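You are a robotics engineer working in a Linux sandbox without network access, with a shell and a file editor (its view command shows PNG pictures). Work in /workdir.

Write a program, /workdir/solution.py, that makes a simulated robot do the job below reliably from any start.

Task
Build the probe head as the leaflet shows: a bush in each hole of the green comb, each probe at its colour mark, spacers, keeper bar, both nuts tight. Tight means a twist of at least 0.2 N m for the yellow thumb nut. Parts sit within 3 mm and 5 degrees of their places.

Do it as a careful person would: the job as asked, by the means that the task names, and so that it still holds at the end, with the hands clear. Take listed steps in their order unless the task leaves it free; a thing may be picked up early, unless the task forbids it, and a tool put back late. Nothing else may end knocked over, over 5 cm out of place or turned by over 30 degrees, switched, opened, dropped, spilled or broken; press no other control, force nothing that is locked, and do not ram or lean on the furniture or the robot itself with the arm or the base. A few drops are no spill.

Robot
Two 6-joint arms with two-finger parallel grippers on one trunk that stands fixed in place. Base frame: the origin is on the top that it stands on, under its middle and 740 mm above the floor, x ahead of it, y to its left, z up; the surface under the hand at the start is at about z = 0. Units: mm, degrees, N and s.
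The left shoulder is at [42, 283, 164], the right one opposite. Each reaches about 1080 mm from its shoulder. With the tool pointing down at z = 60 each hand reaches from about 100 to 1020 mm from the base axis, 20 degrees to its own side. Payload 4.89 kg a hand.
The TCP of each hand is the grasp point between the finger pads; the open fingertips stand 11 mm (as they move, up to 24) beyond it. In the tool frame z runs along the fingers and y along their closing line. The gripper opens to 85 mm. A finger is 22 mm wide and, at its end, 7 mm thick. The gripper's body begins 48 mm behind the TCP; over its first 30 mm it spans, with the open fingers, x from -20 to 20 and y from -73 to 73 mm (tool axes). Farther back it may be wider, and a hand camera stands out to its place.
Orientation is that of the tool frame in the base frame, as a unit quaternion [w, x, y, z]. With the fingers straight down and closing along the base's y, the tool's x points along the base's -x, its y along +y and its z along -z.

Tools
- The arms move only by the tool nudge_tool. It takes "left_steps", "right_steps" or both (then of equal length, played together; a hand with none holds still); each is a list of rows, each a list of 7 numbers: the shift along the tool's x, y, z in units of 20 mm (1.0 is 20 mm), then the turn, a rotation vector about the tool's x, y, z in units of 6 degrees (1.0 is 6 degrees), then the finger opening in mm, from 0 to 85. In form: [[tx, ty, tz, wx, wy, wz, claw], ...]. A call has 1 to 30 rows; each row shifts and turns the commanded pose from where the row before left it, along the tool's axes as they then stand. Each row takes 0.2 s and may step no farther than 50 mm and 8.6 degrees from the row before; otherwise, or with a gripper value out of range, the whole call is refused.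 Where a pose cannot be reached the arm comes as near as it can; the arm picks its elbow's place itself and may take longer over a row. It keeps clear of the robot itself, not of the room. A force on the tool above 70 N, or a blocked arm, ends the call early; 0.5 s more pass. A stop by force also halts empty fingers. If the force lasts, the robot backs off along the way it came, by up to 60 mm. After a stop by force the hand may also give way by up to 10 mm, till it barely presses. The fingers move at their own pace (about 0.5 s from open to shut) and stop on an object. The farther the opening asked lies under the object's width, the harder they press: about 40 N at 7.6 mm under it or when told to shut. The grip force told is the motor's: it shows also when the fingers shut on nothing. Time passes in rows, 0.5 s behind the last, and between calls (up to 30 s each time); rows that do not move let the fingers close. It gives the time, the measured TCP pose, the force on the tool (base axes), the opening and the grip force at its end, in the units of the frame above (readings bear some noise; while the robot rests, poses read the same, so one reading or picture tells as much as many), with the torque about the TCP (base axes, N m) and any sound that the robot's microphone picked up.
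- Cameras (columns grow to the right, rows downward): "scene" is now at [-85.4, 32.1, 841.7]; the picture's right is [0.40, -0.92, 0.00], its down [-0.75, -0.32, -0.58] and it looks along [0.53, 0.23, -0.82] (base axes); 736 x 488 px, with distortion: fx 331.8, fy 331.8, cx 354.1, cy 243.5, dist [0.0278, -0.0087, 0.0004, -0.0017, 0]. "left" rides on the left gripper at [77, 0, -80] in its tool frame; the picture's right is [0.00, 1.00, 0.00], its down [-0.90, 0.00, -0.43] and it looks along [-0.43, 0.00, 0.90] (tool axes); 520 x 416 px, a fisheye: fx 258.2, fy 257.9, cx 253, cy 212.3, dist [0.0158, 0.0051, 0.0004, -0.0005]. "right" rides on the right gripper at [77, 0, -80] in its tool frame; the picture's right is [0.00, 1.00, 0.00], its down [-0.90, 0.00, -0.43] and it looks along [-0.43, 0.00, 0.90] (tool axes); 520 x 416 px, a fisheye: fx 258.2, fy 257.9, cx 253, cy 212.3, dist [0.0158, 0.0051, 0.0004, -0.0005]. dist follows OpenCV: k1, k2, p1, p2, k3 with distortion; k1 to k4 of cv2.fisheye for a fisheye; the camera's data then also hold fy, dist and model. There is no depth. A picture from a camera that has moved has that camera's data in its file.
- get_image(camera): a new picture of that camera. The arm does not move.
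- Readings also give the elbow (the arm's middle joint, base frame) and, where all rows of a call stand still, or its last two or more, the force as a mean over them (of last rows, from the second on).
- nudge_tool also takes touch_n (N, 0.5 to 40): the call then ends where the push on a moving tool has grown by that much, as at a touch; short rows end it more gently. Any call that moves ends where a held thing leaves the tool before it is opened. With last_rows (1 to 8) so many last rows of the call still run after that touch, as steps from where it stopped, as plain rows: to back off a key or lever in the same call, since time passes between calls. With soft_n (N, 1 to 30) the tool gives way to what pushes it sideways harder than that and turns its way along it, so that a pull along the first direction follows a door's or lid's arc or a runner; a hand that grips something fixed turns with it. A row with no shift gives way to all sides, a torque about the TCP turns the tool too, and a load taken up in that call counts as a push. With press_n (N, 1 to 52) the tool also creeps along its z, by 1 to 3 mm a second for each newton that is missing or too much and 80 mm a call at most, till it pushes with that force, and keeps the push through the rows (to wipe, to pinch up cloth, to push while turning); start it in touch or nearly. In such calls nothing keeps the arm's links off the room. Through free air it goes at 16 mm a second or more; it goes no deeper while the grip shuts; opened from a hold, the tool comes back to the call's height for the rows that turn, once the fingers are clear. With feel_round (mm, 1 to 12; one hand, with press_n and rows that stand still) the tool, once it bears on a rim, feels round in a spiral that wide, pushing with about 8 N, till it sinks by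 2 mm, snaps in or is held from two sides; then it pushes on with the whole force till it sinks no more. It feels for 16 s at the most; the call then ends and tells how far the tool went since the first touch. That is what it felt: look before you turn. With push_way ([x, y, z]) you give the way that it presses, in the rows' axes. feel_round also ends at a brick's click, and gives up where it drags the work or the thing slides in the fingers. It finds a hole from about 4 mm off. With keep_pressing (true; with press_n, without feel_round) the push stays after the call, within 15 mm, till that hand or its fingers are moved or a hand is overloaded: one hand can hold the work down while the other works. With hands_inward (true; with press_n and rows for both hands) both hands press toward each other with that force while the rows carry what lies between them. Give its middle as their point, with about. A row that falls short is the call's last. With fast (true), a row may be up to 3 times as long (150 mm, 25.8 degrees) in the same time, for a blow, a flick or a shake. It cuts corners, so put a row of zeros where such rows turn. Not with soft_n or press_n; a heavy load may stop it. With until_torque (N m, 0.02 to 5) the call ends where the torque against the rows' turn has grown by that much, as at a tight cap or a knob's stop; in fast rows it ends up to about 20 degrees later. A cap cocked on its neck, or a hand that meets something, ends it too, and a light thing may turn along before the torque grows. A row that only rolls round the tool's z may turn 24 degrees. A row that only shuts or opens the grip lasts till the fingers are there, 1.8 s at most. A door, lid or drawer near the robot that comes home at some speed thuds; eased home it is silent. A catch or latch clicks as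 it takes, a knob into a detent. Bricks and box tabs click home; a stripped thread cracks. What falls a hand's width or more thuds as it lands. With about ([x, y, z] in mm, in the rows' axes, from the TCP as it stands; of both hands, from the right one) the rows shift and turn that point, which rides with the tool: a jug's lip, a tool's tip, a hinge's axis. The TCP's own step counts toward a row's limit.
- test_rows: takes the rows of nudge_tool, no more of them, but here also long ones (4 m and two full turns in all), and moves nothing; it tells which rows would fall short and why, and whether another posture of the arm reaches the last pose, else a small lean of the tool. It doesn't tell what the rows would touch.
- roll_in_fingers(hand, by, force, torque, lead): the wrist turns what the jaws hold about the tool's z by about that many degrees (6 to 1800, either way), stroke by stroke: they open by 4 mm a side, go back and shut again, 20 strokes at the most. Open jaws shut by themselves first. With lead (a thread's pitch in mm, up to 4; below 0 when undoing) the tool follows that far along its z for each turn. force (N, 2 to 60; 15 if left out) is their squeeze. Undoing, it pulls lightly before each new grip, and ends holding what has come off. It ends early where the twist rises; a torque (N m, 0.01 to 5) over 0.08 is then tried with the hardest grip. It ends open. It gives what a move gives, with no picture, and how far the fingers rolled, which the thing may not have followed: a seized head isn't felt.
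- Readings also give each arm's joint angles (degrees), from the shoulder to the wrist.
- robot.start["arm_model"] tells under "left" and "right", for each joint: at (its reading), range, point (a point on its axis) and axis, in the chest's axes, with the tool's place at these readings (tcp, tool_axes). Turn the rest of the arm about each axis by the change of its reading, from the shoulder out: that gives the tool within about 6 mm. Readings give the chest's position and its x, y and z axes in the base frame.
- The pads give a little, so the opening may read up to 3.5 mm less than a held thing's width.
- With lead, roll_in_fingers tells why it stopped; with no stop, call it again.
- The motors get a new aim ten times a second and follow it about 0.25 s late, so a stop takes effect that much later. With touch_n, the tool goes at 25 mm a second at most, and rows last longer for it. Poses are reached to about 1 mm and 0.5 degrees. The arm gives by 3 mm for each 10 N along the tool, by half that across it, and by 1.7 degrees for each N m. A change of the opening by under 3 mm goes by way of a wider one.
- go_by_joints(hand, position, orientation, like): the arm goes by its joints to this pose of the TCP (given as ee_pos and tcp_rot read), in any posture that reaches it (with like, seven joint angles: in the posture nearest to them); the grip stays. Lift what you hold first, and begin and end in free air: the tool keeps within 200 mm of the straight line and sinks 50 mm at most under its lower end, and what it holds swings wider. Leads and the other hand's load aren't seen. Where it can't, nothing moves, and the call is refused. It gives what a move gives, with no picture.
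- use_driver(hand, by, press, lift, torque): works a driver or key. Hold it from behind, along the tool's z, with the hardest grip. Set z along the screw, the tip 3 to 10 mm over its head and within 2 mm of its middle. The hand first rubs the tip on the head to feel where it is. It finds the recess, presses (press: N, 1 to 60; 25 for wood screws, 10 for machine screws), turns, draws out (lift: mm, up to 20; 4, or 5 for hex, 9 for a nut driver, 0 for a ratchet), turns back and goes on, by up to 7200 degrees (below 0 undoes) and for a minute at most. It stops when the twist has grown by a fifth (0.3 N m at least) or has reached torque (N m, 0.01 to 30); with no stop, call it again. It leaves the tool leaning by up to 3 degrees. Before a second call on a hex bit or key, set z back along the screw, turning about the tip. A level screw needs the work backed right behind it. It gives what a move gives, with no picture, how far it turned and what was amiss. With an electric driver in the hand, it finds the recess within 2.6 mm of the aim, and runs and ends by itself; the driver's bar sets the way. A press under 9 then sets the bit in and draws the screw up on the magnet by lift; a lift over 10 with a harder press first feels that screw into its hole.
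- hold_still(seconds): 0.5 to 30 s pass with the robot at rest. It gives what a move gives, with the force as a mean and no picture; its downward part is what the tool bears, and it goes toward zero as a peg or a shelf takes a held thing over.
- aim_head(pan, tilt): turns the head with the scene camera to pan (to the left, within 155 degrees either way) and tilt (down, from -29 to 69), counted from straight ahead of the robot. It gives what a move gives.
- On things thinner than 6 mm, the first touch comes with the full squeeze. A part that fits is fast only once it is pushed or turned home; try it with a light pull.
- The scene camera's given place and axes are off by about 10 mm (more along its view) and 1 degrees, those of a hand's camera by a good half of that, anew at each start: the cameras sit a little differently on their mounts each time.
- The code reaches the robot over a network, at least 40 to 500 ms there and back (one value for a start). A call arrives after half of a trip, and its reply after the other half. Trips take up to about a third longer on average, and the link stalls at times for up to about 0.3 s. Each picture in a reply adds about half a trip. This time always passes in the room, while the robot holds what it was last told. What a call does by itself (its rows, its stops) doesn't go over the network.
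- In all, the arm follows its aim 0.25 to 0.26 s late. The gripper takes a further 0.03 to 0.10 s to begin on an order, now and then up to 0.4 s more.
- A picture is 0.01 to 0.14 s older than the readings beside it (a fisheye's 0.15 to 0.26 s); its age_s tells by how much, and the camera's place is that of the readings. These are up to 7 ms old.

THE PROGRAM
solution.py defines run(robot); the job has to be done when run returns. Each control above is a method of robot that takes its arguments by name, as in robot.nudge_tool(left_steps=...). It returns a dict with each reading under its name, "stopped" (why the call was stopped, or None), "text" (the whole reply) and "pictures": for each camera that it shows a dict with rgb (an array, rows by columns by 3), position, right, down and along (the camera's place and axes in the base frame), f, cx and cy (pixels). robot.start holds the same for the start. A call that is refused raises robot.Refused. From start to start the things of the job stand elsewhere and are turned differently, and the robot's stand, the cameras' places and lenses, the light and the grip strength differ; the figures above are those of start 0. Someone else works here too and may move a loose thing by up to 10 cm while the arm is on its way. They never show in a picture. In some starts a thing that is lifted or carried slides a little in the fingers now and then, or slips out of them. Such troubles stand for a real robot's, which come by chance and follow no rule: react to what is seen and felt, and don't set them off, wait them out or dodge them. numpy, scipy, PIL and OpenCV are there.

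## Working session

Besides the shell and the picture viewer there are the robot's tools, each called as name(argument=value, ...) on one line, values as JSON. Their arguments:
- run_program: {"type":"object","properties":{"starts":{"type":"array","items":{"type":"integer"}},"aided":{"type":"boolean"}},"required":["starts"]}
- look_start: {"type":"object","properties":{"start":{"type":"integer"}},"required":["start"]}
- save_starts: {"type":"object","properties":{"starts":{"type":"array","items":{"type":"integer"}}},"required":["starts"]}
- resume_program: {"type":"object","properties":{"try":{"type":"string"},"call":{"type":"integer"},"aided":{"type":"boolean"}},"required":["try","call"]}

Start 0 reads:
time: 0.0
left_ee_pos: [560.9, 219.8, 356.2]
left_tcp_rot: [0.0, 0.0, 1.0, 0.0]
left_force: [-0.4, 0.4, -0.2]
left_ft_torque: [-0.01, 0.02, 0.0]
left_grip_width: 85.2
left_gripper_force: 0.1
left_joint angles: [7.4, 4.1, 0.0, 84.4, 88.5, 90.0, 7.4]
left_elbow: [88.8, 409.9, 588.9]
right_ee_pos: [554.9, -242.6, 321.9]
right_tcp_rot: [0.0, 0.0, 1.0, 0.0]
right_force: [-0.8, -0.3, 0.3]
right_ft_torque: [0.0, 0.04, -0.01]
right_grip_width: 85.3
right_gripper_force: 0.0
right_joint angles: [4.9, 2.3, 0.0, 91.3, 93.6, 90.0, 4.9]
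right_elbow: [76.9, -413.2, 588.6]
chest position: [0.1, 0.2, 164.0]
chest axes: [[1.0, 0.0, 0.0], [0.0, 1.0, 0.0], [0.0, 0.0, 1.0]]
head pan, tilt: [23.3, 54.6]
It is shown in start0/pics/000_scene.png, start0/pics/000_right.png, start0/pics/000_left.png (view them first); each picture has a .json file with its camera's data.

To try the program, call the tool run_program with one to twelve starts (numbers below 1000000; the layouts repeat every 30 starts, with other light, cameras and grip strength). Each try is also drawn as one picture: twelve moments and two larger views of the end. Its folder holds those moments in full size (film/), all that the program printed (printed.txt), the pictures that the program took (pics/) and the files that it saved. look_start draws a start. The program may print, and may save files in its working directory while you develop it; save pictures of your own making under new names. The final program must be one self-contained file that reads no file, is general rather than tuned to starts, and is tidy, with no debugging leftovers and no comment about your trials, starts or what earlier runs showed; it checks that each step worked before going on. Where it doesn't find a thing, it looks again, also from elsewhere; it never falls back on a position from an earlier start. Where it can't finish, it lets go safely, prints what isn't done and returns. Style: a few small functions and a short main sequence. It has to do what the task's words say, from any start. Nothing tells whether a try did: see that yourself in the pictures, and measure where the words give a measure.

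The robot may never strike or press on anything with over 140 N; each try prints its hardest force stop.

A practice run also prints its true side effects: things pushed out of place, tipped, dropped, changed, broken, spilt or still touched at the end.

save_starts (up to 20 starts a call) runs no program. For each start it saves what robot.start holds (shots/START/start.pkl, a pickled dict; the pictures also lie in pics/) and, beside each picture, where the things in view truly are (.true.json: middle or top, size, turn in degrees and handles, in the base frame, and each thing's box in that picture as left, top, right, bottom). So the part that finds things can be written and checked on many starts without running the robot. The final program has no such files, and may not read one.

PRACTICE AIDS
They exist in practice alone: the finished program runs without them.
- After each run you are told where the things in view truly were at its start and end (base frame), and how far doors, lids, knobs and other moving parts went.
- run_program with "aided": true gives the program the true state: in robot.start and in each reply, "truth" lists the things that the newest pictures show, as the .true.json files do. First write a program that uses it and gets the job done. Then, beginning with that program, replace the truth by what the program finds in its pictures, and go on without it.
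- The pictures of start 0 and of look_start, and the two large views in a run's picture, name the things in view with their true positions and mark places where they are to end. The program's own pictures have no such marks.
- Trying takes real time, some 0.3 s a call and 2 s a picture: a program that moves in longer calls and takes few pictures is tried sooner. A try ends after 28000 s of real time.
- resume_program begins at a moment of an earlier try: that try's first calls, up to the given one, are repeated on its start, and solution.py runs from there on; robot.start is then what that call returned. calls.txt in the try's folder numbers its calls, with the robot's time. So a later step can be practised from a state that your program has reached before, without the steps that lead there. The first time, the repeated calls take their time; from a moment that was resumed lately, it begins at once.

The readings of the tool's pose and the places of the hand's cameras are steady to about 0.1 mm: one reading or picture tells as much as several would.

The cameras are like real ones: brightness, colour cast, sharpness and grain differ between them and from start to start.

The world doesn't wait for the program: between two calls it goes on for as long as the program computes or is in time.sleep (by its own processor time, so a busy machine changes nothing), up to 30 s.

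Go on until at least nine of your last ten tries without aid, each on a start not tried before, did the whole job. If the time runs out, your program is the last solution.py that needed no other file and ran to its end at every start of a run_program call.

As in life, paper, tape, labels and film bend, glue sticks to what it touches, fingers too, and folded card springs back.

```bash
cd /workdir; ls -laR . | head -50; cat start0/pics/*.json; nproc; free -g; python3 -c "import cv2, scipy, numpy; print(cv2.__version__, scipy.__version__, numpy.__version__)"; python3 --version; pip list 2>/dev/null
```

```text
.:
total 16
drwxr-xr-x  4 agent agent 4096 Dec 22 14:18 .
drwxr-xr-x 22 root  root  4096 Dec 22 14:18 ..
drwxr-xr-x  2 agent agent 4096 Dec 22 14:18 pics
drwxr-xr-x  3 agent agent 4096 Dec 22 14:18 start0

./pics:
total 8
drwxr-xr-x 2 agent agent 4096 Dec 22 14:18 .
drwxr-xr-x 4 agent agent 4096 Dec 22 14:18 ..

./start0:
total 12
drwxr-xr-x 3 agent agent 4096 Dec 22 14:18 .
drwxr-xr-x 4 agent agent 4096 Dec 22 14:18 ..
drwxr-xr-x 2 agent agent 4096 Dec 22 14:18 pics

./start0/pics:
total 1100
drwxr-xr-x 2 agent agent   4096 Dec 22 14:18 .
drwxr-xr-x 3 agent agent   4096 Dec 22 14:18 ..
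-rw-r--r-- 1 agent agent    270 Jan  1  1970 000_left.json
-rw-r--r-- 1 agent agent 313543 Jan  1  1970 000_left.png
-rw-r--r-- 1 agent agent    271 Jan  1  1970 000_right.json
-rw-r--r-- 1 agent agent 298370 Jan  1  1970 000_right.png
-rw-r--r-- 1 agent agent    273 Jan  1  1970 000_scene.json
-rw-r--r-- 1 agent agent 490494 Jan  1  1970 000_scene.png
{"position": [483.9, 219.0, 435.6], "right": [0.0019, 1.0, -0.0012], "down": [0.9025, -0.0013, 0.4308], "along": [0.4308, -0.0019, -0.9025], "f": 258.2, "cx": 253.0, "cy": 212.3, "fy": 257.9, "dist": [0.0158, 0.0051, 0.0004, -0.0005], "model": "fisheye", "age_s": 0.237}{"position": [477.7, -242.6, 402.3], "right": [0.0019, 1.0, -0.0008], "down": [0.9026, -0.0013, 0.4305], "along": [0.4305, -0.0016, -0.9026], "f": 258.2, "cx": 253.0, "cy": 212.3, "fy": 257.9, "dist": [0.0158, 0.0051, 0.0004, -0.0005], "model": "fisheye", "age_s": 0.223}{"position": [-85.4, 32.1, 841.7], "right": [0.3961, -0.9182, 0.0], "down": [-0.7489, -0.3231, -0.5786], "along": [0.5313, 0.2292, -0.8156], "f": 331.8, "cx": 354.1, "cy": 243.5, "fy": 331.8, "dist": [0.0278, -0.0087, 0.0004, -0.0017, 0], "model": "radial", "age_s": 0.037}2
               total        used        free      shared  buff/cache   available
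Mem:               3           0           3           0           0           3
Swap:              0           0           0
4.12.0 1.16.1 2.3.5
Python 3.13.15
```

View /workdir/start0/pics/000_scene.png

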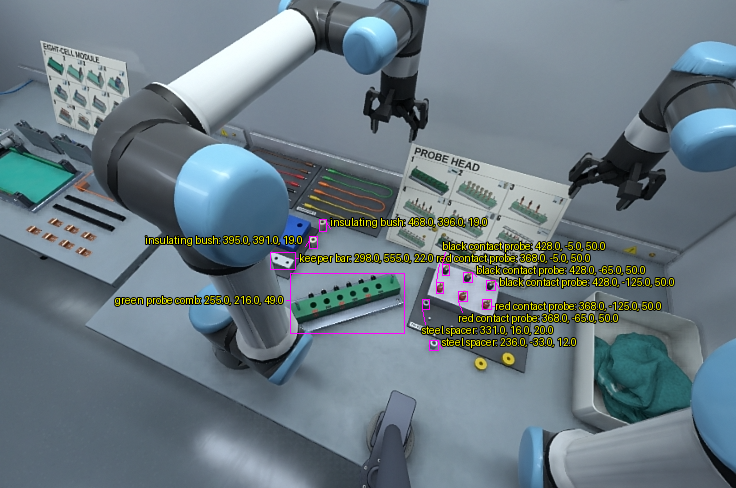

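View /workdir/start0/pics/000_right.png

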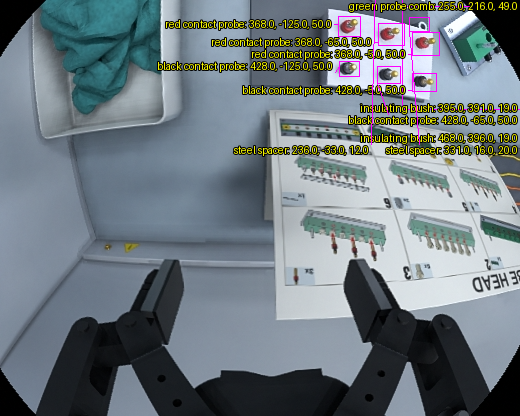

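View /workdir/start0/pics/000_left.png

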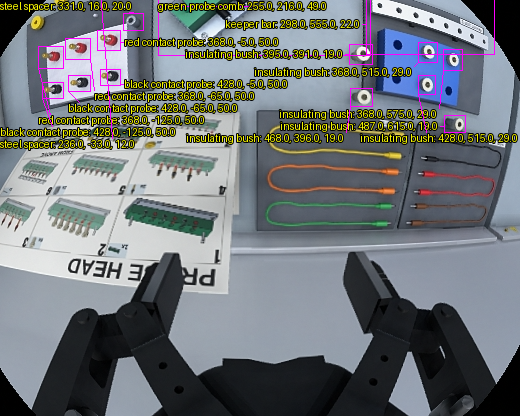

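save_starts(starts=[0,1,2,3,4,5,6,7,8,9,10,11,12,13,14,15,16,17,18,19])

```text
shots/0: start.pkl, pics/000_scene.true.json, pics/000_right.true.json, pics/000_left.true.json
shots/1: start.pkl, pics/000_scene.true.json, pics/000_right.true.json, pics/000_left.true.json
shots/2: start.pkl, pics/000_scene.true.json, pics/000_right.true.json, pics/000_left.true.json
shots/3: start.pkl, pics/000_scene.true.json, pics/000_right.true.json, pics/000_left.true.json
shots/4: start.pkl, pics/000_scene.true.json, pics/000_right.true.json, pics/000_left.true.json
shots/5: start.pkl, pics/000_scene.true.json, pics/000_right.true.json, pics/000_left.true.json
shots/6: start.pkl, pics/000_scene.true.json, pics/000_right.true.json, pics/000_left.true.json
shots/7: start.pkl, pics/000_scene.true.json, pics/000_right.true.json, pics/000_left.true.json
shots/8: start.pkl, pics/000_scene.true.json, pics/000_right.true.json, pics/000_left.true.json
shots/9: start.pkl, pics/000_scene.true.json, pics/000_right.true.json, pics/000_left.true.json
shots/10: start.pkl, pics/000_scene.true.json, pics/000_right.true.json, pics/000_left.true.json
shots/11: start.pkl, pics/000_scene.true.json, pics/000_right.true.json, pics/000_left.true.json
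shots/12: start.pkl, pics/000_scene.true.json, pics/000_right.true.json, pics/000_left.true.json
shots/13: start.pkl, pics/000_scene.true.json, pics/000_right.true.json, pics/000_left.true.json
shots/14: start.pkl, pics/000_scene.true.json, pics/000_right.true.json, pics/000_left.true.json
shots/15: start.pkl, pics/000_scene.true.json, pics/000_right.true.json, pics/000_left.true.json
shots/16: start.pkl, pics/000_scene.true.json, pics/000_right.true.json, pics/000_left.true.json
shots/17: start.pkl, pics/000_scene.true.json, pics/000_right.true.json, pics/000_left.true.json
shots/18: start.pkl, pics/000_scene.true.json, pics/000_right.true.json, pics/000_left.true.json
shots/19: start.pkl, pics/000_scene.true.json, pics/000_right.true.json, pics/000_left.true.json
```

```bash
cd /workdir; ls; ls shots/0 shots/0/*; cat shots/0/pics/*scene*.true.json
```

```text
pics
shots
start0
shots/0/start.pkl

shots/0:
pics
start.pkl

shots/0/pics:
000_left.json
000_left.png
000_left.true.json
000_right.json
000_right.png
000_right.true.json
000_scene.json
000_scene.png
000_scene.true.json
{"time_s": 0.0, "things": [{"name": "green probe comb", "centre": [255.0, 216.0, 49.0], "size": [296.0, 100.0, 98.0], "yaw": -49.0, "tilt": 0, "foot_top_z": [0.0, 98.0], "box": [290, 273, 404, 333]}, {"name": "insulating bush", "centre": [368.0, 575.0, 29.0], "size": [24.0, 24.0, 38.0], "yaw": -90.0, "tilt": 0, "foot_top_z": [10.0, 48.0]}, {"name": "red contact probe", "centre": [368.0, -5.0, 50.0], "size": [17.0, 17.0, 80.0], "yaw": -90.0, "tilt": 0, "foot_top_z": [10.0, 90.0], "box": [436, 282, 443, 293]}, {"name": "insulating bush", "centre": [368.0, 515.0, 29.0], "size": [24.0, 24.0, 38.0], "yaw": -90.0, "tilt": 0, "foot_top_z": [10.0, 48.0]}, {"name": "black contact probe", "centre": [428.0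, -5.0, 50.0], "size": [17.0, 17.0, 80.0], "yaw": -90.0, "tilt": 0, "foot_top_z": [10.0, 90.0], "box": [442, 264, 449, 275]}, {"name": "insulating bush", "centre": [395.0, 391.0, 19.0], "size": [24.0, 24.0, 38.0], "yaw": -128.0, "tilt": 0, "foot_top_z": [0.0, 38.0], "box": [309, 236, 317, 248]}, {"name": "red contact probe", "centre": [368.0, -65.0, 50.0], "size": [17.0, 17.0, 80.0], "yaw": -90.0, "tilt": 0, "foot_top_z": [10.0, 90.0], "box": [458, 291, 467, 301]}, {"name": "insulating bush", "centre": [487.0, 615.0, 19.0], "size": [24.0, 24.0, 38.0], "yaw": -148.0, "tilt": 0, "foot_top_z": [0.0, 38.0]}, {"name": "black contact probe", "centre": [428.0, -65.0, 50.0], "size": [17.0, 17.0, 80.0], "yaw": -90.0, "tilt": 0, "foot_top_z": [10.0, 90.0], "box": [463, 272, 472, 282]}, {"name": "insulating bush", "centre": [428.0, 515.0, 29.0], "size": [24.0, 24.0, 38.0], "yaw": -90.0, "tilt": 0, "foot_top_z": [10.0, 48.0]}, {"name": "red contact probe", "centre": [368.0, -125.0, 50.0], "size": [17.0, 17.0, 80.0], "yaw": -90.0, "tilt": 0, "foot_top_z": [10.0, 90.0], "box": [482, 299, 491, 309]}, {"name": "insulating bush", "centre": [468.0, 396.0, 19.0], "size": [24.0, 24.0, 38.0], "yaw": -79.0, "tilt": 0, "foot_top_z": [0.0, 38.0], "box": [319, 219, 326, 231]}, {"name": "black contact probe", "centre": [428.0, -125.0, 50.0], "size": [17.0, 17.0, 80.0], "yaw": -90.0, "tilt": 0, "foot_top_z": [10.0, 90.0], "box": [486, 280, 495, 290]}, {"name": "keeper bar", "centre": [298.0, 555.0, 22.0], "size": [284.0, 30.0, 8.0], "yaw": -90.0, "tilt": 0, "foot_top_z": [18.0, 26.0], "box": [270, 252, 295, 269]}, {"name": "steel spacer", "centre": [331.0, 16.0, 20.0], "size": [18.0, 18.0, 24.0], "yaw": -5.0, "tilt": 0, "foot_top_z": [8.0, 32.0], "box": [422, 299, 429, 309]}, {"name": "steel spacer",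 "centre": [236.0, -33.0, 12.0], "size": [18.0, 18.0, 24.0], "yaw": 174.0, "tilt": 0, "foot_top_z": [0.0, 24.0], "box": [429, 340, 438, 350]}]}
```

```bash
cd /workdir; cat > tools_show.py <<'E'
import json,pickle,glob,sys
import numpy as np
for s in range(20):
    print('---',s)
    seen={}
    for c in ['scene','left','right']:
        for t in json.load(open(f'shots/{s}/pics/000_{c}.true.json'))['things']:
            seen[(t['name'],tuple(t['centre']))]=t
    by={}
    for (n,c),t in seen.items(): by.setdefault(n,[]).append((tuple(int(x) for x in c),int(t['yaw']),t['tilt']))
    for n in sorted(by): print(n,[ (c if n not in('green probe comb','keeper bar') else (c,y)) for c,y,ti in by[n]], set(ti for _,_,ti in by[n]))
E
python3 tools_show.py; python3 -c "
import pickle
d=pickle.load(open('shots/0/start.pkl','rb'))
for k,v in d.items():
    if k!='pictures': print(k,v)
print({k:{a:(b if a!='rgb' else b.shape) for a,b in v.items()} for k,v in d['pictures'].items()})
"
```

```text
--- 0
black contact probe [(428, -5, 50), (428, -65, 50), (428, -125, 50)] {0}
green probe comb [((255, 216, 49), -49)] {0}
insulating bush [(368, 575, 29), (368, 515, 29), (395, 391, 19), (487, 615, 19), (428, 515, 29), (468, 396, 19)] {0}
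keeper bar [((298, 555, 22), -90)] {0}
red contact probe [(368, -5, 50), (368, -65, 50), (368, -125, 50)] {0}
steel spacer [(331, 16, 20), (236, -33, 12)] {0}
--- 1
black contact probe [(378, -105, 50), (378, -165, 50), (378, -225, 50)] {0}
green probe comb [((244, 66, 49), -8)] {0}
insulating bush [(350, 515, 27), (318, 415, 29), (337, 296, 19), (426, 538, 10), (443, 440, 19), (418, 280, 10)] {0, 82}
keeper bar [((248, 455, 22), -90)] {0}
red contact probe [(318, -105, 50), (318, -165, 50), (318, -225, 50)] {0}
steel spacer [(109, -51, 12), (245, -129, 20)] {0}
--- 2
black contact probe [(428, -5, 50), (428, -65, 50), (428, -125, 50)] {0}
green probe comb [((306, 264, 49), -5)] {0}
insulating bush [(368, 575, 29), (368, 515, 29), (368, 455, 29), (475, 578, 19), (428, 515, 29), (396, 406, 27)] {0}
keeper bar [((298, 555, 22), -90)] {0}
red contact probe [(368, -5, 50), (368, -65, 50), (368, -125, 50)] {0}
steel spacer [(322, -14, 20), (238, -42, 12)] {0}
--- 3
black contact probe [(428, -55, 50), (428, -115, 50), (428, -175, 50)] {0}
green probe comb [((288, 232, 49), 6)] {0}
insulating bush [(346, 568, 27), (368, 465, 29), (368, 405, 29), (475, 503, 19), (428, 465, 29), (491, 406, 19)] {0}
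keeper bar [((298, 505, 22), -90)] {0}
red contact probe [(368, -55, 50), (368, -115, 50), (368, -175, 50)] {0}
steel spacer [(106, 1, 12), (165, -124, 12)] {0}
--- 4
black contact probe [(428, -105, 50), (428, -165, 50), (428, -225, 50)] {0}
green probe comb [((262, 197, 49), 175)] {0}
insulating bush [(368, 475, 29), (368, 415, 29), (368, 355, 29), (484, 487, 19), (428, 415, 29), (402, 296, 19)] {0}
keeper bar [((298, 455, 22), -90)] {0}
red contact probe [(368, -105, 50), (368, -165, 50), (368, -225, 50)] {0}
steel spacer [(133, -56, 12), (109, -199, 12)] {0}
--- 5
black contact probe [(428, -5, 50), (428, -65, 50), (428, -125, 50)] {0}
green probe comb [((329, 218, 49), -102)] {0}
insulating bush [(368, 575, 29), (368, 515, 29), (368, 455, 29), (461, 568, 29), (428, 515, 29), (475, 407, 19)] {0, 3}
keeper bar [((298, 555, 22), -90)] {0}
red contact probe [(368, -5, 50), (368, -65, 50), (368, -125, 50)] {0}
steel spacer [(312, 14, 20), (241, -71, 8)] {0, 90}
--- 6
black contact probe [(328, -105, 50), (328, -165, 50), (328, -225, 50)] {0}
green probe comb [((135, 131, 49), -9)] {0}
insulating bush [(268, 475, 29), (268, 415, 29), (268, 355, 29), (374, 512, 19), (368, 372, 19), (387, 325, 19)] {0}
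keeper bar [((198, 455, 22), -90)] {0}
red contact probe [(268, -105, 50), (268, -165, 50), (268, -225, 50)] {0}
steel spacer [(93, -93, 12), (188, -193, 20)] {0}
--- 7
black contact probe [(428, -105, 50), (428, -165, 50), (428, -225, 50)] {0}
green probe comb [((286, 76, 49), -2)] {0}
insulating bush [(368, 475, 29), (368, 415, 29), (400, 296, 19), (428, 475, 29), (484, 400, 19), (490, 325, 19)] {0}
keeper bar [((298, 455, 22), -90)] {0}
red contact probe [(368, -105, 50), (368, -165, 50), (368, -225, 50)] {0}
steel spacer [(263, -145, 20), (168, -165, 12)] {0}
--- 8
black contact probe [(428, -55, 50), (428, -115, 50), (428, -175, 50)] {0}
green probe comb [((221, 165, 49), 168)] {0}
insulating bush [(368, 525, 29), (368, 465, 29), (368, 405, 29), (468, 540, 19), (461, 463, 29), (488, 328, 19)] {0, 1}
keeper bar [((298, 505, 22), -90)] {0}
red contact probe [(368, -55, 50), (368, -115, 50), (368, -175, 50)] {0}
steel spacer [(239, -87, 12), (316, -154, 20)] {0}
--- 9
black contact probe [(428, -5, 50), (428, -65, 50), (428, -125, 50)] {0}
green probe comb [((208, 220, 49), 44)] {0}
insulating bush [(368, 575, 29), (367, 454, 29), (413, 358, 19), (481, 597, 19), (473, 513, 19), (471, 425, 19)] {0}
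keeper bar [((298, 555, 22), -90)] {0}
red contact probe [(368, -5, 50), (368, -65, 50), (368, -125, 50)] {0}
steel spacer [(246, -4, 8), (324, -96, 20)] {0, 90}
--- 10
black contact probe [(428, -105, 50), (428, -165, 50), (428, -225, 50)] {0}
green probe comb [((247, 152, 49), -148)] {0}
insulating bush [(391, 508, 29), (368, 415, 29), (368, 355, 29), (473, 517, 19), (487, 414, 19), (431, 243, 19)] {0, 2, 180}
keeper bar [((298, 455, 22), -90)] {0}
red contact probe [(368, -105, 50), (368, -165, 50), (368, -225, 50)] {0}
steel spacer [(285, -67, 20), (203, -135, 12)] {0}
--- 11
black contact probe [(428, -5, 50), (428, -65, 50), (428, -125, 50)] {0}
green probe comb [((261, 188, 49), -12)] {0}
insulating bush [(361, 568, 29), (359, 508, 29), (344, 413, 28), (421, 566, 29), (419, 506, 29), (409, 372, 10)] {0, 82, 7}
keeper bar [((290, 550, 22), -92)] {0}
red contact probe [(368, -5, 50), (368, -65, 50), (368, -125, 50)] {0}
steel spacer [(175, -20, 12), (330, -103, 20)] {0}
--- 12
black contact probe [(428, -105, 50), (428, -165, 50), (428, -225, 50)] {0}
green probe comb [((274, 176, 49), 173)] {0}
insulating bush [(364, 515, 27), (368, 415, 29), (343, 315, 27), (436, 517, 27), (428, 415, 29), (455, 295, 19)] {0}
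keeper bar [((298, 455, 22), -90)] {0}
red contact probe [(368, -105, 50), (368, -165, 50), (368, -225, 50)] {0}
steel spacer [(294, -42, 8), (281, -191, 20)] {0, 90}
--- 13
black contact probe [(428, -5, 50), (428, -65, 50), (428, -125, 50)] {0}
green probe comb [((269, 194, 49), -172)] {0}
insulating bush [(368, 575, 29), (368, 515, 29), (349, 409, 27), (428, 575, 29), (428, 515, 29), (462, 453, 29)] {0, 2}
keeper bar [((298, 555, 22), -90)] {0}
red contact probe [(368, -5, 50), (368, -65, 50), (368, -125, 50)] {0}
steel spacer [(329, -9, 20), (224, -28, 12)] {0}
--- 14
black contact probe [(428, -5, 50), (428, -65, 50), (428, -125, 50)] {0}
green probe comb [((223, 155, 49), 164)] {0}
insulating bush [(363, 566, 29), (362, 506, 29), (404, 349, 19), (461, 579, 19), (457, 479, 28), (454, 354, 19)] {0, 7}
keeper bar [((293, 546, 22), -90)] {0}
red contact probe [(368, -5, 50), (368, -65, 50), (368, -125, 50)] {0}
steel spacer [(160, -28, 12), (300, -100, 20)] {0}
--- 15
black contact probe [(428, 45, 50), (428, -15, 50), (428, -75, 50)] {0}
green probe comb [((314, 265, 49), -120)] {0}
insulating bush [(361, 633, 29), (364, 573, 29), (406, 482, 29), (421, 636, 29), (463, 579, 19), (472, 425, 19)] {0}
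keeper bar [((292, 609, 22), -87)] {0}
red contact probe [(368, 45, 50), (368, -15, 50), (368, -75, 50)] {0}
steel spacer [(278, 65, 20), (320, 15, 20)] {0}
--- 16
black contact probe [(428, 45, 50), (428, -15, 50), (428, -75, 50)] {0}
green probe comb [((258, 252, 49), 138)] {0}
insulating bush [(368, 625, 29), (368, 565, 29), (397, 356, 10), (470, 644, 19), (466, 571, 19), (493, 480, 19)] {0, 82}
keeper bar [((298, 605, 22), -90)] {0}
red contact probe [(368, 45, 50), (368, -15, 50), (368, -75, 50)] {0}
steel spacer [(296, 73, 20), (169, 24, 12)] {0}
--- 17
black contact probe [(428, -5, 50), (428, -65, 50), (428, -125, 50)] {0}
green probe comb [((263, 179, 49), -170)] {0}
insulating bush [(368, 575, 29), (368, 515, 29), (368, 455, 29), (467, 570, 19), (469, 498, 19), (486, 418, 19)] {0}
keeper bar [((298, 555, 22), -90)] {0}
red contact probe [(368, -5, 50), (368, -65, 50), (368, -125, 50)] {0}
steel spacer [(260, 35, 20), (120, -19, 12)] {0}
--- 18
black contact probe [(428, -105, 50), (428, -165, 50), (428, -225, 50)] {0}
green probe comb [((317, 76, 49), -152)] {0}
insulating bush [(368, 475, 29), (368, 415, 29), (368, 355, 29), (428, 475, 29), (477, 419, 19), (393, 310, 27)] {0}
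keeper bar [((298, 455, 22), -90)] {0}
red contact probe [(368, -105, 50), (368, -165, 50), (368, -225, 50)] {0}
steel spacer [(237, -119, 8), (298, -165, 20)] {0, 90}
--- 19
black contact probe [(428, -55, 50), (428, -115, 50), (428, -175, 50)] {0}
green probe comb [((198, 168, 49), -145)] {0}
insulating bush [(367, 563, 27), (368, 465, 29), (356, 335, 19), (489, 550, 19), (462, 461, 29), (472, 343, 13)] {0, 3, 96}
keeper bar [((298, 505, 22), -90)] {0}
red contact probe [(368, -55, 50), (368, -115, 50), (368, -175, 50)] {0}
steel spacer [(222, -79, 12), (317, -106, 20)] {0}
stopped None
text time: 0.0
left_ee_pos: [560.9, 219.8, 356.2]
left_tcp_rot: [0.0, 0.0, 1.0, 0.0]
left_force: [-0.4, 0.4, -0.2]
left_ft_torque: [-0.01, 0.02, 0.0]
left_grip_width: 85.2
left_gripper_force: 0.1
left_joint angles: [7.4, 4.1, 0.0, 84.4, 88.5, 90.0, 7.4]
left_elbow: [88.8, 409.9, 588.9]
right_ee_pos: [554.9, -242.6, 321.9]
right_tcp_rot: [0.0, 0.0, 1.0, 0.0]
right_force: [-0.8, -0.3, 0.3]
right_ft_torque: [0.0, 0.04, -0.01]
right_grip_width: 85.3
right_gripper_force: 0.0
right_joint angles: [4.9, 2.3, 0.0, 91.3, 93.6, 90.0, 4.9]
right_elbow: [76.9, -413.2, 588.6]
chest position: [0.1, 0.2, 164.0]
chest axes: [[1.0, 0.0, 0.0], [0.0, 1.0, 0.0], [0.0, 0.0, 1.0]]
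head pan, tilt: [23.3, 54.6]
time 0.0
left_ee_pos [560.9, 219.8, 356.2]
left_tcp_rot [0.0, 0.0, 1.0, 0.0]
left_force [-0.4, 0.4, -0.2]
left_ft_torque [-0.01, 0.02, 0.0]
left_grip_width 85.2
left_gripper_force 0.1
left_joint angles [7.4, 4.1, 0.0, 84.4, 88.5, 90.0, 7.4]
left_elbow [88.8, 409.9, 588.9]
right_ee_pos [554.9, -242.6, 321.9]
right_tcp_rot [0.0, 0.0, 1.0, 0.0]
right_force [-0.8, -0.3, 0.3]
right_ft_torque [0.0, 0.04, -0.01]
right_grip_width 85.3
right_gripper_force 0.0
right_joint angles [4.9, 2.3, 0.0, 91.3, 93.6, 90.0, 4.9]
right_elbow [76.9, -413.2, 588.6]
chest position [0.1, 0.2, 164.0]
chest axes [[1.0, 0.0, 0.0], [0.0, 1.0, 0.0], [0.0, 0.0, 1.0]]
head pan, tilt [23.3, 54.6]
arm_model {'left': {'at': [7.4, 4.13, 0.0, 84.36, 88.5, 89.98, 7.41], 'range': [[-170.0, 170.0], [-95.0, 112.0], [0.0, 0.0], [2.0, 164.0], [-66.0, 273.0], [-170.0, 170.0], [-175.0, 175.0]], 'point': [[60.0, 420.0, 0.0], [42.2, 283.1, 0.0], [42.2, 283.1, 0.0], [89.5, 409.1, 423.9], [478.1, 358.7, 434.3], [461.7, 232.7, 434.3], [560.9, 219.8, 334.3]], 'axis': [[0.0, 0.0, -1.0], [0.1288, 0.9917, 0.0], [0.0, 0.0, 0.0], [0.1288, 0.9917, 0.0], [-0.1288, -0.9917, 0.0], [0.9917, -0.1288, 0.0001], [-0.0001, 0.0003, 1.0]], 'slides': [False, False, False, False, False, False, False], 'tcp': [560.9, 219.8, 192.2], 'tool_axes': [[-1.0, -0.0002, -0.0001], [-0.0002, 1.0, -0.0003], [0.0001, -0.0003, -1.0]]}, 'right': {'at': [4.94, 2.31, 0.0, 91.29, 93.6, 90.0, 4.94], 'range': [[-170.0, 170.0], [-95.0, 112.0], [0.0, 0.0], [2.0, 164.0], [-66.0, 273.0], [-170.0, 170.0], [-175.0, 175.0]], 'point': [[60.0, -420.0, 0.0], [48.1, -282.5, 0.0], [48.1, -282.5, 0.0], [76.5, -411.5, 424.7], [466.3, -377.9, 400.1], [455.3, -251.3, 400.1], [554.9, -242.7, 300.1]], 'axis': [[0.0, 0.0, 1.0], [-0.0861, 0.9963, 0.0],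 [0.0, 0.0, 0.0], [-0.0861, 0.9963, 0.0], [0.0861, -0.9963, 0.0], [-0.9963, -0.0861, 0.0001], [-0.0001, 0.0, -1.0]], 'slides': [False, False, False, False, False, False, False], 'tcp': [554.9, -242.7, 158.0], 'tool_axes': [[-1.0, 0.0, 0.0001], [0.0, 1.0, 0.0], [-0.0001, 0.0, -1.0]]}}
{'scene': {'position': array([-85.4,  32.1, 841.7]), 'right': array([ 0.3961, -0.9182,  0.    ]), 'down': array([-0.7489, -0.3231, -0.5786]), 'along': array([ 0.5313,  0.2292, -0.8156]), 'f': 331.8, 'cx': 354.1, 'cy': 243.5, 'fy': 331.8, 'dist': array([ 0.0278, -0.0087,  0.0004, -0.0017,  0.    ]), 'model': 'radial', 'age_s': 0.037, 'rgb': (488, 736, 3)}, 'right': {'position': array([ 477.7, -242.6,  402.3]), 'right': array([ 1.9e-03,  1.0e+00, -8.0e-04]), 'down': array([ 0.9026, -0.0013,  0.4305]), 'along': array([ 0.4305, -0.0016, -0.9026]), 'f': 258.2, 'cx': 253.0, 'cy': 212.3, 'fy': 257.9, 'dist': array([ 0.0158,  0.0051,  0.0004, -0.0005]), 'model': 'fisheye', 'age_s': 0.223, 'rgb': (416, 520, 3)}, 'left': {'position': array([483.9, 219. , 435.6]), 'right': array([ 0.0019,  1.    , -0.0012]), 'down': array([ 0.9025, -0.0013,  0.4308]), 'along': array([ 0.4308, -0.0019, -0.9025]), 'f': 258.2, 'cx': 253.0, 'cy': 212.3, 'fy': 257.9, 'dist': array([ 0.0158,  0.0051,  0.0004, -0.0005]), 'model': 'fisheye', 'age_s': 0.237, 'rgb': (416, 520, 3)}}
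```

```bash
cd /workdir; python3 -c "
import cv2,numpy as np
ims=[cv2.imread(f'shots/{s}/pics/000_scene.png') for s in range(20)]
for k in range(0,12,6):
    a=ims[k:k+6]
    cv2.imwrite(f'/tmp/m{k}.png',np.vstack([np.hstack(a[i:i+2]) for i in (0,2,4)]))
"
```

```text
(no output)
```

View /tmp/m0.png

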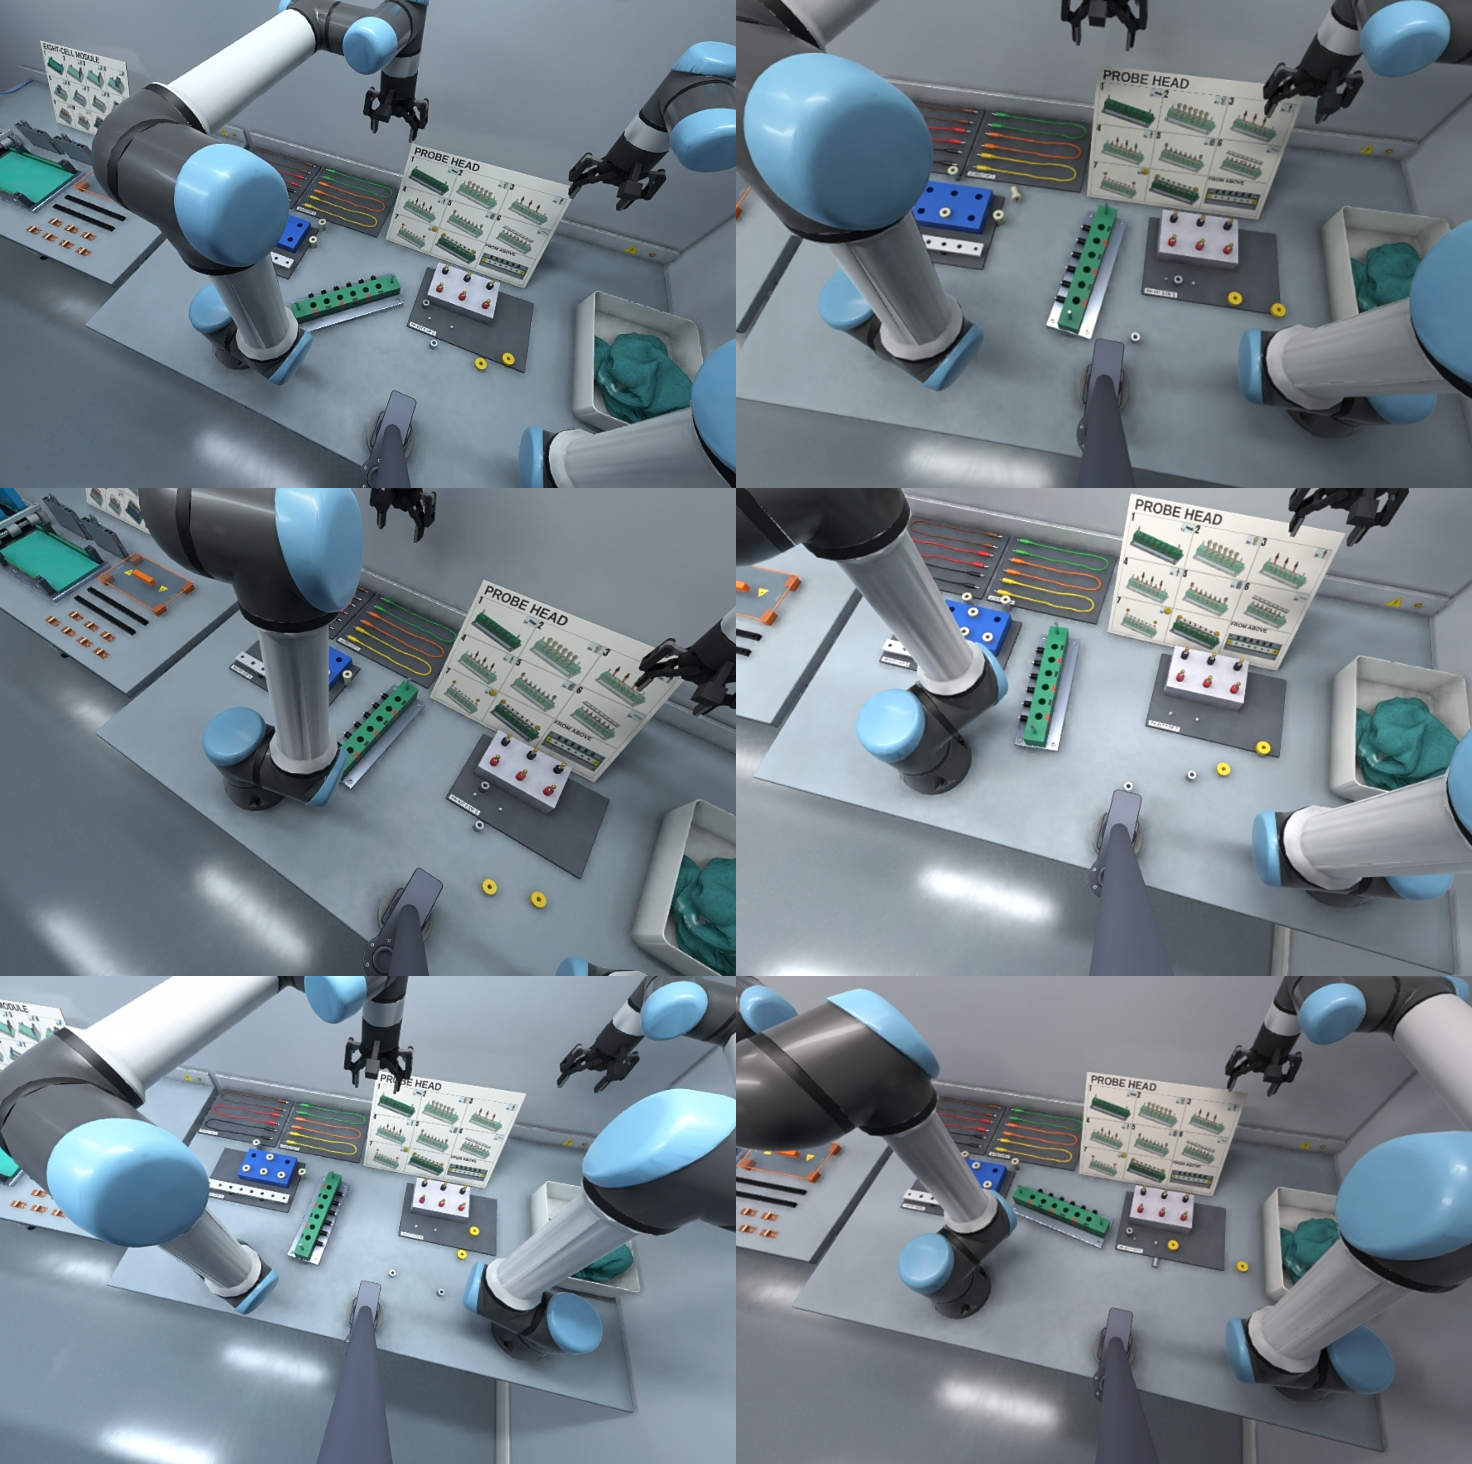

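```bash
mkdir -p /workdir/dev && cd /workdir && cat > dev/base0.py <<'E'
import numpy as np, cv2, time, pickle
from scipy.spatial.transform import Rotation as Rot

def quat_R(q): return Rot.from_quat([q[1],q[2],q[3],q[0]]).as_matrix()
def R_quat(R):
    x,y,z,w=Rot.from_matrix(R).as_quat(); return [float(w),float(x),float(y),float(z)]
DOWN=np.diag([-1.,1,-1])
def rz(a): return Rot.from_euler('z',a,degrees=True).as_matrix()
def ry(a): return Rot.from_euler('y',a,degrees=True).as_matrix()
def rx(a): return Rot.from_euler('x',a,degrees=True).as_matrix()
def down(yaw=0,pitch=0): return rz(yaw)@ry(-pitch)@DOWN

class Arm:
    def __init__(s,robot,name):
        s.r=robot; s.n=name; s.read(robot.start); s.claw=min(85,s.width)
    def read(s,rep):
        s.rep=rep
        s.p=np.array(rep[s.n+'_ee_pos'],float); s.R=quat_R(rep[s.n+'_tcp_rot'])
        s.width=rep[s.n+'_grip_width']; s.F=np.array(rep[s.n+'_force']); s.T=np.array(rep[s.n+'_ft_torque'])
        s.q=rep[s.n+'_joint angles']
        return rep
    def rows(s,p,R,claw,step=45,turn=8):
        p=np.array(p,float)
        rv=Rot.from_matrix(s.R.T@R).as_rotvec()
        n=int(max(1,np.ceil(np.linalg.norm(p-s.p)/step),np.ceil(np.degrees(np.linalg.norm(rv))/turn)))
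        out=[];Rc=s.R
        for i in range(n):
            out.append([*(Rc.T@(p-s.p)/n/20),*(np.degrees(rv)/n/6),claw])
            Rc=Rc@Rot.from_rotvec(rv/n).as_matrix()
        return [[float(v) for v in r] for r in out]
    def go(s,p=None,R=None,claw=None,step=45,turn=8,**kw):
        if claw is not None: s.claw=claw
        p=s.p if p is None else p; R=s.R if R is None else R
        rows=s.rows(p,R,s.claw,step,turn)
        for i in range(0,len(rows),30):
            s.read(s.r.nudge_tool(**{s.n+'_steps':rows[i:i+30]},**kw))
        print(s.n,'go',np.round(p,1),'->',s.p,'err',np.round(s.p-p,1),'ang %.2f'%np.degrees(Rot.from_matrix(s.R.T@R).magnitude()),'F',s.F,'w',s.width,s.rep['stopped'],s.q,list(s.rep.get('pictures',{})))
        return s.rep
    def pic(s):
        return s.r.get_image(camera=s.n)
E
cat dev/base0.py > solution.py; cat >> solution.py <<'E'

def run(robot):
    L=Arm(robot,'left'); Rr=Arm(robot,'right')
    print(robot.start.get('truth'))
    r=Rr.go([400,-50,260],down(0,35)); print(r['text']); print(r.keys())
    r=Rr.pic(); print(r['text']); print(r.keys())
    for y in (60,-30,-130):
        for z in (260,180):
            Rr.go([440,y,z],down(0,35)); Rr.pic()
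    Rr.go([380,-50,260],down(0,0))
    Rr.go([400,-65,150],down(0,0)); Rr.pic()
    Rr.go([280,-65,150],down(0,0)); Rr.pic()
    Rr.go([280,-165,150],down(0,0)); Rr.pic()
    Rr.go([400,-250,300],down(0,0))
    L.go([400,216,300],down(0,0)); L.pic()
    L.go([300,216,200],down(0,0)); L.pic()
    L.go([255,216,150],down(41,0)); L.pic()
    L.go([255,216,150],down(-49,0)); L.pic()
    L.go([400,400,200],down(0,0)); L.pic()
    L.go([400,515,150],down(0,0)); L.pic()
    L.go([400,515,100],down(0,0)); L.pic()
E
```

```text
(no output)
```

run_program(starts=[0], aided=true)

```text
start 0: the program ran to its end; ended at 37 s after 36 calls; force stops 0; side effects: ph comb is still touched; picture: runs/002_start0/film.png
truly, at the start (base frame, mm): green probe comb middle [255.0, 216.0, 49.0], turned -49.0 degrees; insulating bush middle [368.0, 575.0, 29.0], turned -90.0 degrees; red contact probe middle [368.0, -5.0, 50.0], turned -90.0 degrees; insulating bush middle [368.0, 515.0, 29.0], turned -90.0 degrees; black contact probe middle [428.0, -5.0, 50.0], turned -90.0 degrees; insulating bush middle [395.0, 391.0, 19.0], turned -128.0 degrees; red contact probe middle [368.0, -65.0, 50.0], turned -90.0 degrees; insulating bush middle [487.0, 615.0, 19.0], turned -148.0 degrees; black contact probe middle [428.0, -65.0, 50.0], turned -90.0 degrees; insulating bush middle [428.0, 515.0, 29.0], turned -90.0 degrees; red contact probe middle [368.0, -125.0, 50.0], turned -90.0 degrees; insulating bush middle [468.0, 396.0, 19.0], turned -79.0 degrees; black contact probe middle [428.0, -125.0, 50.0], turned -90.0 degrees; keeper bar middle [298.0, 555.0, 22.0], turned -90.0 degrees; steel spacer middle [331.0, 16.0, 20.0], turned -5.0 degrees; steel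 spacer middle [236.0, -33.0, 12.0], turned 174.0 degrees
truly, at the end (base frame, mm): green probe comb middle [255.0, 216.0, 49.0], turned -49.0 degrees; insulating bush middle [368.0, 575.0, 29.0], turned -90.0 degrees; red contact probe middle [368.0, -5.0, 50.0], turned -90.0 degrees; insulating bush middle [368.0, 515.0, 29.0], turned -90.0 degrees; black contact probe middle [428.0, -5.0, 50.0], turned -90.0 degrees; insulating bush middle [395.0, 391.0, 19.0], turned -128.0 degrees; red contact probe middle [368.0, -65.0, 50.0], turned -90.0 degrees; insulating bush middle [487.0, 615.0, 19.0], turned -148.0 degrees; black contact probe middle [428.0, -65.0, 50.0], turned -90.0 degrees; insulating bush middle [428.0, 515.0, 29.0], turned -90.0 degrees; red contact probe middle [368.0, -125.0, 50.0], turned -90.0 degrees; insulating bush middle [468.0, 396.0, 19.0], turned -79.0 degrees; black contact probe middle [428.0, -125.0, 50.0], turned -90.0 degrees; keeper bar middle [298.0, 555.0, 22.0], turned -90.0 degrees; steel spacer middle [331.0, 16.0, 20.0], turned -5.0 degrees; steel spacer middle [236.0, -33.0, 12.0], turned 174.0 degrees
7  0.1 -0.5] w 85.3 None [41.3, 7.2, 0.0, 123.0, 157.8, 112.4, 36.1] []
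right go [ 440 -130  260] -> [ 439.6 -132.2  261.2] err [-0.4 -2.2  1.2] ang 0.31 F [-0.5  0.3 -0.2] w 85.3 None [29.0, -11.9, 0.0, 128.1, 147.9, 106.0, 24.2] []
right go [ 440 -130  180] -> [ 440.  -131.1  178.9] err [ 0.  -1.1 -1.1] ang 0.13 F [-0.1 -0.5 -1. ] w 85.3 None [29.4, -3.2, 0.0, 135.4, 163.6, 106.5, 24.7] []
right go [380 -50 260] -> [380.1 -51.8 260.1] err [ 0.1 -1.8  0.1] ang 0.36 F [0.6 0.  0. ] w 85.3 None [33.2, -1.6, 0.0, 104.4, 102.7, 90.4, 33.2] []
right go [400 -65 150] -> [401.8 -64.  152.2] err [1.8 1.  2.2] ang 0.49 F [-0.4 -0.4 -0.2] w 85.3 None [30.2, 4.6, 0.0, 114.9, 119.4, 89.6, 30.2] []
right go [280 -65 150] -> [279.3 -63.1 147.5] err [-0.7  1.9 -2.5] ang 0.41 F [ 0.9  0.  -0.2] w 85.3 None [40.0, -5.6, 0.0, 125.8, 120.2, 90.3, 40.0] []
right go [ 280 -165  150] -> [ 278.5 -164.1  150.1] err [-1.5  0.9  0.1] ang 0.36 F [ 0.2 -0.7  0.1] w 85.3 None [25.8, -19.9, 0.0, 135.8, 116.0, 89.7, 25.8] []
right go [ 400 -250  300] -> [ 399.2 -251.3  303.9] err [-0.8 -1.3  3.9] ang 0.16 F [0.1 0.1 0.9] w 85.3 None [5.6, -18.8, 0.0, 111.8, 92.9, 89.9, 5.6] []
left go [400 216 300] -> [400.1 215.2 299.8] err [ 0.1 -0.8 -0.2] ang 0.23 F [ 0.   0.3 -0.4] w 85.2 None [11.3, -16.1, 0.0, 110.7, 94.8, 90.0, 11.4] []
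left go [300 216 200] -> [302.7 217.1 198.1] err [ 2.7  1.1 -1.9] ang 0.11 F [ 0.  -0.3 -0.2] w 85.2 None [14.9, -26.8, 0.0, 132.1, 105.4, 90.0, 14.9] []
left go [255 216 150] -> [252.7 215.1 152.8] err [-2.3 -0.9  2.8] ang 0.36 F [ 0.2 -0.6 -0.3] w 85.2 None [18.1, -31.4, 0.0, 141.0, 109.3, 89.8, 59.1] []
left go [255 216 150] -> [253.5 216.4 151.2] err [-1.5  0.4  1.2] ang 0.21 F [ 0.  -0.3  0.2] w 85.2 None [17.9, -31.4, 0.0, 141.3, 109.7, 89.9, -31.3] []
left go [400 400 200] -> [401.3 400.5 197.4] err [ 1.3  0.5 -2.6] ang 0.23 F [ 0.1 -0.6 -0.9] w 85.2 None [-19.8, -22.0, 0.0, 129.6, 107.6, 90.0, -19.9] []
left go [400 515 150] -> [399.1 425.  187.7] err [ -0.9 -90.   37.7] ang 0.23 F [-0.2  0.1 -0.1] w 85.2 stopped in row 3 (left hand): the arm was blocked (upper arm on something outside); the commanded pose is now the measured one [-24.2, -22.0, 0.0, 131.2, 109.3, 89.9, -24.2] []
left go [400 515 100] -> [399.8 425.5 186. ] err [ -0.2 -89.5  86. ] ang 0.26 F [-0.4 -0.4  0. ] w 85.2 stopped in row 2 (left hand): the arm was blocked (upper arm on something outside); the commanded pose is now the measured one [-24.2, -21.8, 0.0, 131.4, 109.7, 89.9, -24.3] []
```

```bash
cd /workdir; ls runs/002_start0 runs/002_start0/*; head -c 5000 runs/002_start0/printed.txt | cut -c1-600; cat runs/002_start0/calls.txt | cut -c1-150 | head -20
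```

```text
runs/002_start0/calls.txt
runs/002_start0/film.png
runs/002_start0/printed.txt
runs/002_start0/solution.py

runs/002_start0:
calls.txt
film
film.png
pics
printed.txt
solution.py

runs/002_start0/film:
00_0s.png
01_5s.png
02_5s.png
03_11s.png
04_16s.png
05_16s.png
06_21s.png
07_21s.png
08_27s.png
09_33s.png
10_33s.png
11_37s.png

runs/002_start0/pics:
000_left.json
000_left.png
000_right.json
000_right.png
000_scene.json
000_scene.png
002_right.json
002_right.png
004_right.json
004_right.png
007_right.json
007_right.png
009_right.json
009_right.png
011_right.json
011_right.png
013_right.json
013_right.png
016_right.json
016_right.png
019_right.json
019_right.png
022_right.json
022_right.png
024_right.json
024_right.png
028_left.json
028_left.png
030_left.json
030_left.png
033_left.json
033_left.png
035_left.json
035_left.png
038_left.json
038_left.png
040_left.json
040_left.png
042_left.json
042_left.png
[{'name': 'green probe comb', 'centre': [255.0, 216.0, 49.0], 'size': [296.0, 100.0, 98.0], 'yaw': -49.0, 'tilt': 0, 'foot_top_z': [0.0, 98.0]}, {'name': 'insulating bush', 'centre': [368.0, 575.0, 29.0], 'size': [24.0, 24.0, 38.0], 'yaw': -90.0, 'tilt': 0, 'foot_top_z': [10.0, 48.0]}, {'name': 'red contact probe', 'centre': [368.0, -5.0, 50.0], 'size': [17.0, 17.0, 80.0], 'yaw': -90.0, 'tilt': 0, 'foot_top_z': [10.0, 90.0]}, {'name': 'insulating bush', 'centre': [368.0, 515.0, 29.0], 'size': [24.0, 24.0, 38.0], 'yaw': -90.0, 'tilt': 0, 'foot_top_z': [10.0, 48.0]}, {'name': 'black contact prob
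right go [400 -50 260] -> [397.4 -49.9 260.6] err [-2.6  0.1  0.6] ang 0.37 F [ 0.8  0.7 -0.1] w 85.3 None [43.2, -5.7, 0.0, 122.0, 143.5, 113.2, 37.8] []
time: 2.0
left_ee_pos: [560.7, 219.7, 356.2]
left_tcp_rot: [0.0, 0.0, 1.0, 0.0]
left_force: [0.5, -0.6, 1.2]
left_ft_torque: [0.02, -0.06, 0.0]
left_grip_width: 85.2
left_gripper_force: 0.1
left_joint angles: [7.4, 4.1, 0.0, 84.4, 88.5, 90.0, 7.4]
left_elbow: [88.8, 409.9, 588.9]
right_ee_pos: [397.4, -49.9, 260.6]
right_tcp_rot: [0.301, 0.003, 0.953, 0.001]
right_force: [0.8, 0.7, -0.1]
right_ft_torque: [0.0, 0.0, 0.01]
right_grip_width: 85.3
right_gripper_force: 0.1
right_joint angles: [43.2, -5.7, 0.0, 122.0, 143.5, 113.2, 37.8]
right_elbow: [24.7, -443.0, 586.2]
right joints allow a turn about the tool's z of: [130.0, -210.0]
chest position: [-0.0, 0.2, 164.0]
chest axes: [[1.0, 0.0, 0.0], [0.0, 1.0, 0.0], [0.0, 0.0, 1.0]]
head pan, tilt: [23.3, 54.6]
dict_keys(['stopped', 'text', 'time', 'left_ee_pos', 'left_tcp_rot', 'left_force', 'left_ft_torque', 'left_grip_width', 'left_gripper_force', 'left_joint angles', 'left_elbow', 'right_ee_pos', 'right_tcp_rot', 'right_force', 'right_ft_torque', 'right_grip_width', 'right_gripper_force', 'right_joint angles', 'right_elbow', "right joints allow a turn about the tool's z of", 'chest position', 'chest axes', 'head pan, tilt', 'truth', 'pictures'])
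taken
dict_keys(['stopped', 'text', 'taken', 'truth', 'pictures'])
right go [440  60 260] -> [441.3  62.9 260.6] err [1.3 2.9 0.6] ang 0.32 F [-0.3  0.2 -0.3] w 85.3 None [49.0, 10.5, 0.0, 104.2, 139.1, 115.7, 43.3] []
right go [440  60 180] -> [440.9  58.1 176.4] err [ 0.9 -1.9 -3.6] ang 0.26 F [ 0.7 -0.5 -0.3] w 85.3 None [48.6, 16.1, 0.0, 111.7, 152.6, 115.4, 42.8] []
right go [440 -30 260] -> [439.2 -28.6 260.6] err [-0.8  1.4  0.6] ang 0.34 F [-0.3  0.4 -0.2] w 85.3 None [41.3, 0.0, 0.0, 116.8, 144.7, 112.0, 35.6] []
right go [440 -30 180] -> [441.8 -28.8 181. ] err [1.8 1.2 1. ] ang 0.34 F [ 0.7  0.1 -0.5] w 85.3 None [41.3, 7.2, 0.0, 123.0, 157.8, 112.4, 36.1] []
right go [ 440 -130  260] -> [ 439.6 -132.2  261.2] err [-0.4 -2.2  1.2] ang 0.31 F [-0.5  0.3 -0.2] w 85.3 None [29.0, -11.9, 0.0, 128.1, 147.9, 106.0, 24.2] []
right go [ 440 -130  180] -> [ 440.  -131.1  178.9] err [ 0.  -1.1 -1.1] ang 0.13 F [-0.1 -0.5 -1. ] w 85.3 None [29.4, -3.2, 0.0, 135.4, 163.6, 106.5, 24.7] []
right go [380 -50 260] -> [380.1 -51.8 260.1] err [ 0.1 -1.8  0.1] ang 0.36 F [0.6 0.  0. ] w 85.3 None [33.2, -1.6, 0.0, 104.4, 102.7, 90.4, 33.2] []
right go [400 -65 150] -> [401.8 -64.  152.2] err [1.8 1.  2.2] ang 0.49 F [-0.4 -0.4 -0.2] w 85.3 None [30.2, 4.6, 0.0, 114.9, 119.4, 89.6, 30.2] []
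right go [280 -65 150] -> [279.3 -63.1 147.5] err [-
1 2.0 s nudge_tool
2 2.3 s get_image
3 3.8 s nudge_tool
4 4.0 s get_image
5 5.3 s nudge_tool
6 5.5 s get_image
7 7.0 s nudge_tool
8 7.3 s get_image
9 8.5 s nudge_tool
10 8.8 s get_image
11 10.3 s nudge_tool
12 10.5 s get_image
13 11.8 s nudge_tool
14 12.1 s get_image
15 13.9 s nudge_tool
16 15.3 s nudge_tool
17 15.6 s get_image
18 17.0 s nudge_tool
19 17.3 s get_image
20 18.8 s nudge_tool
```

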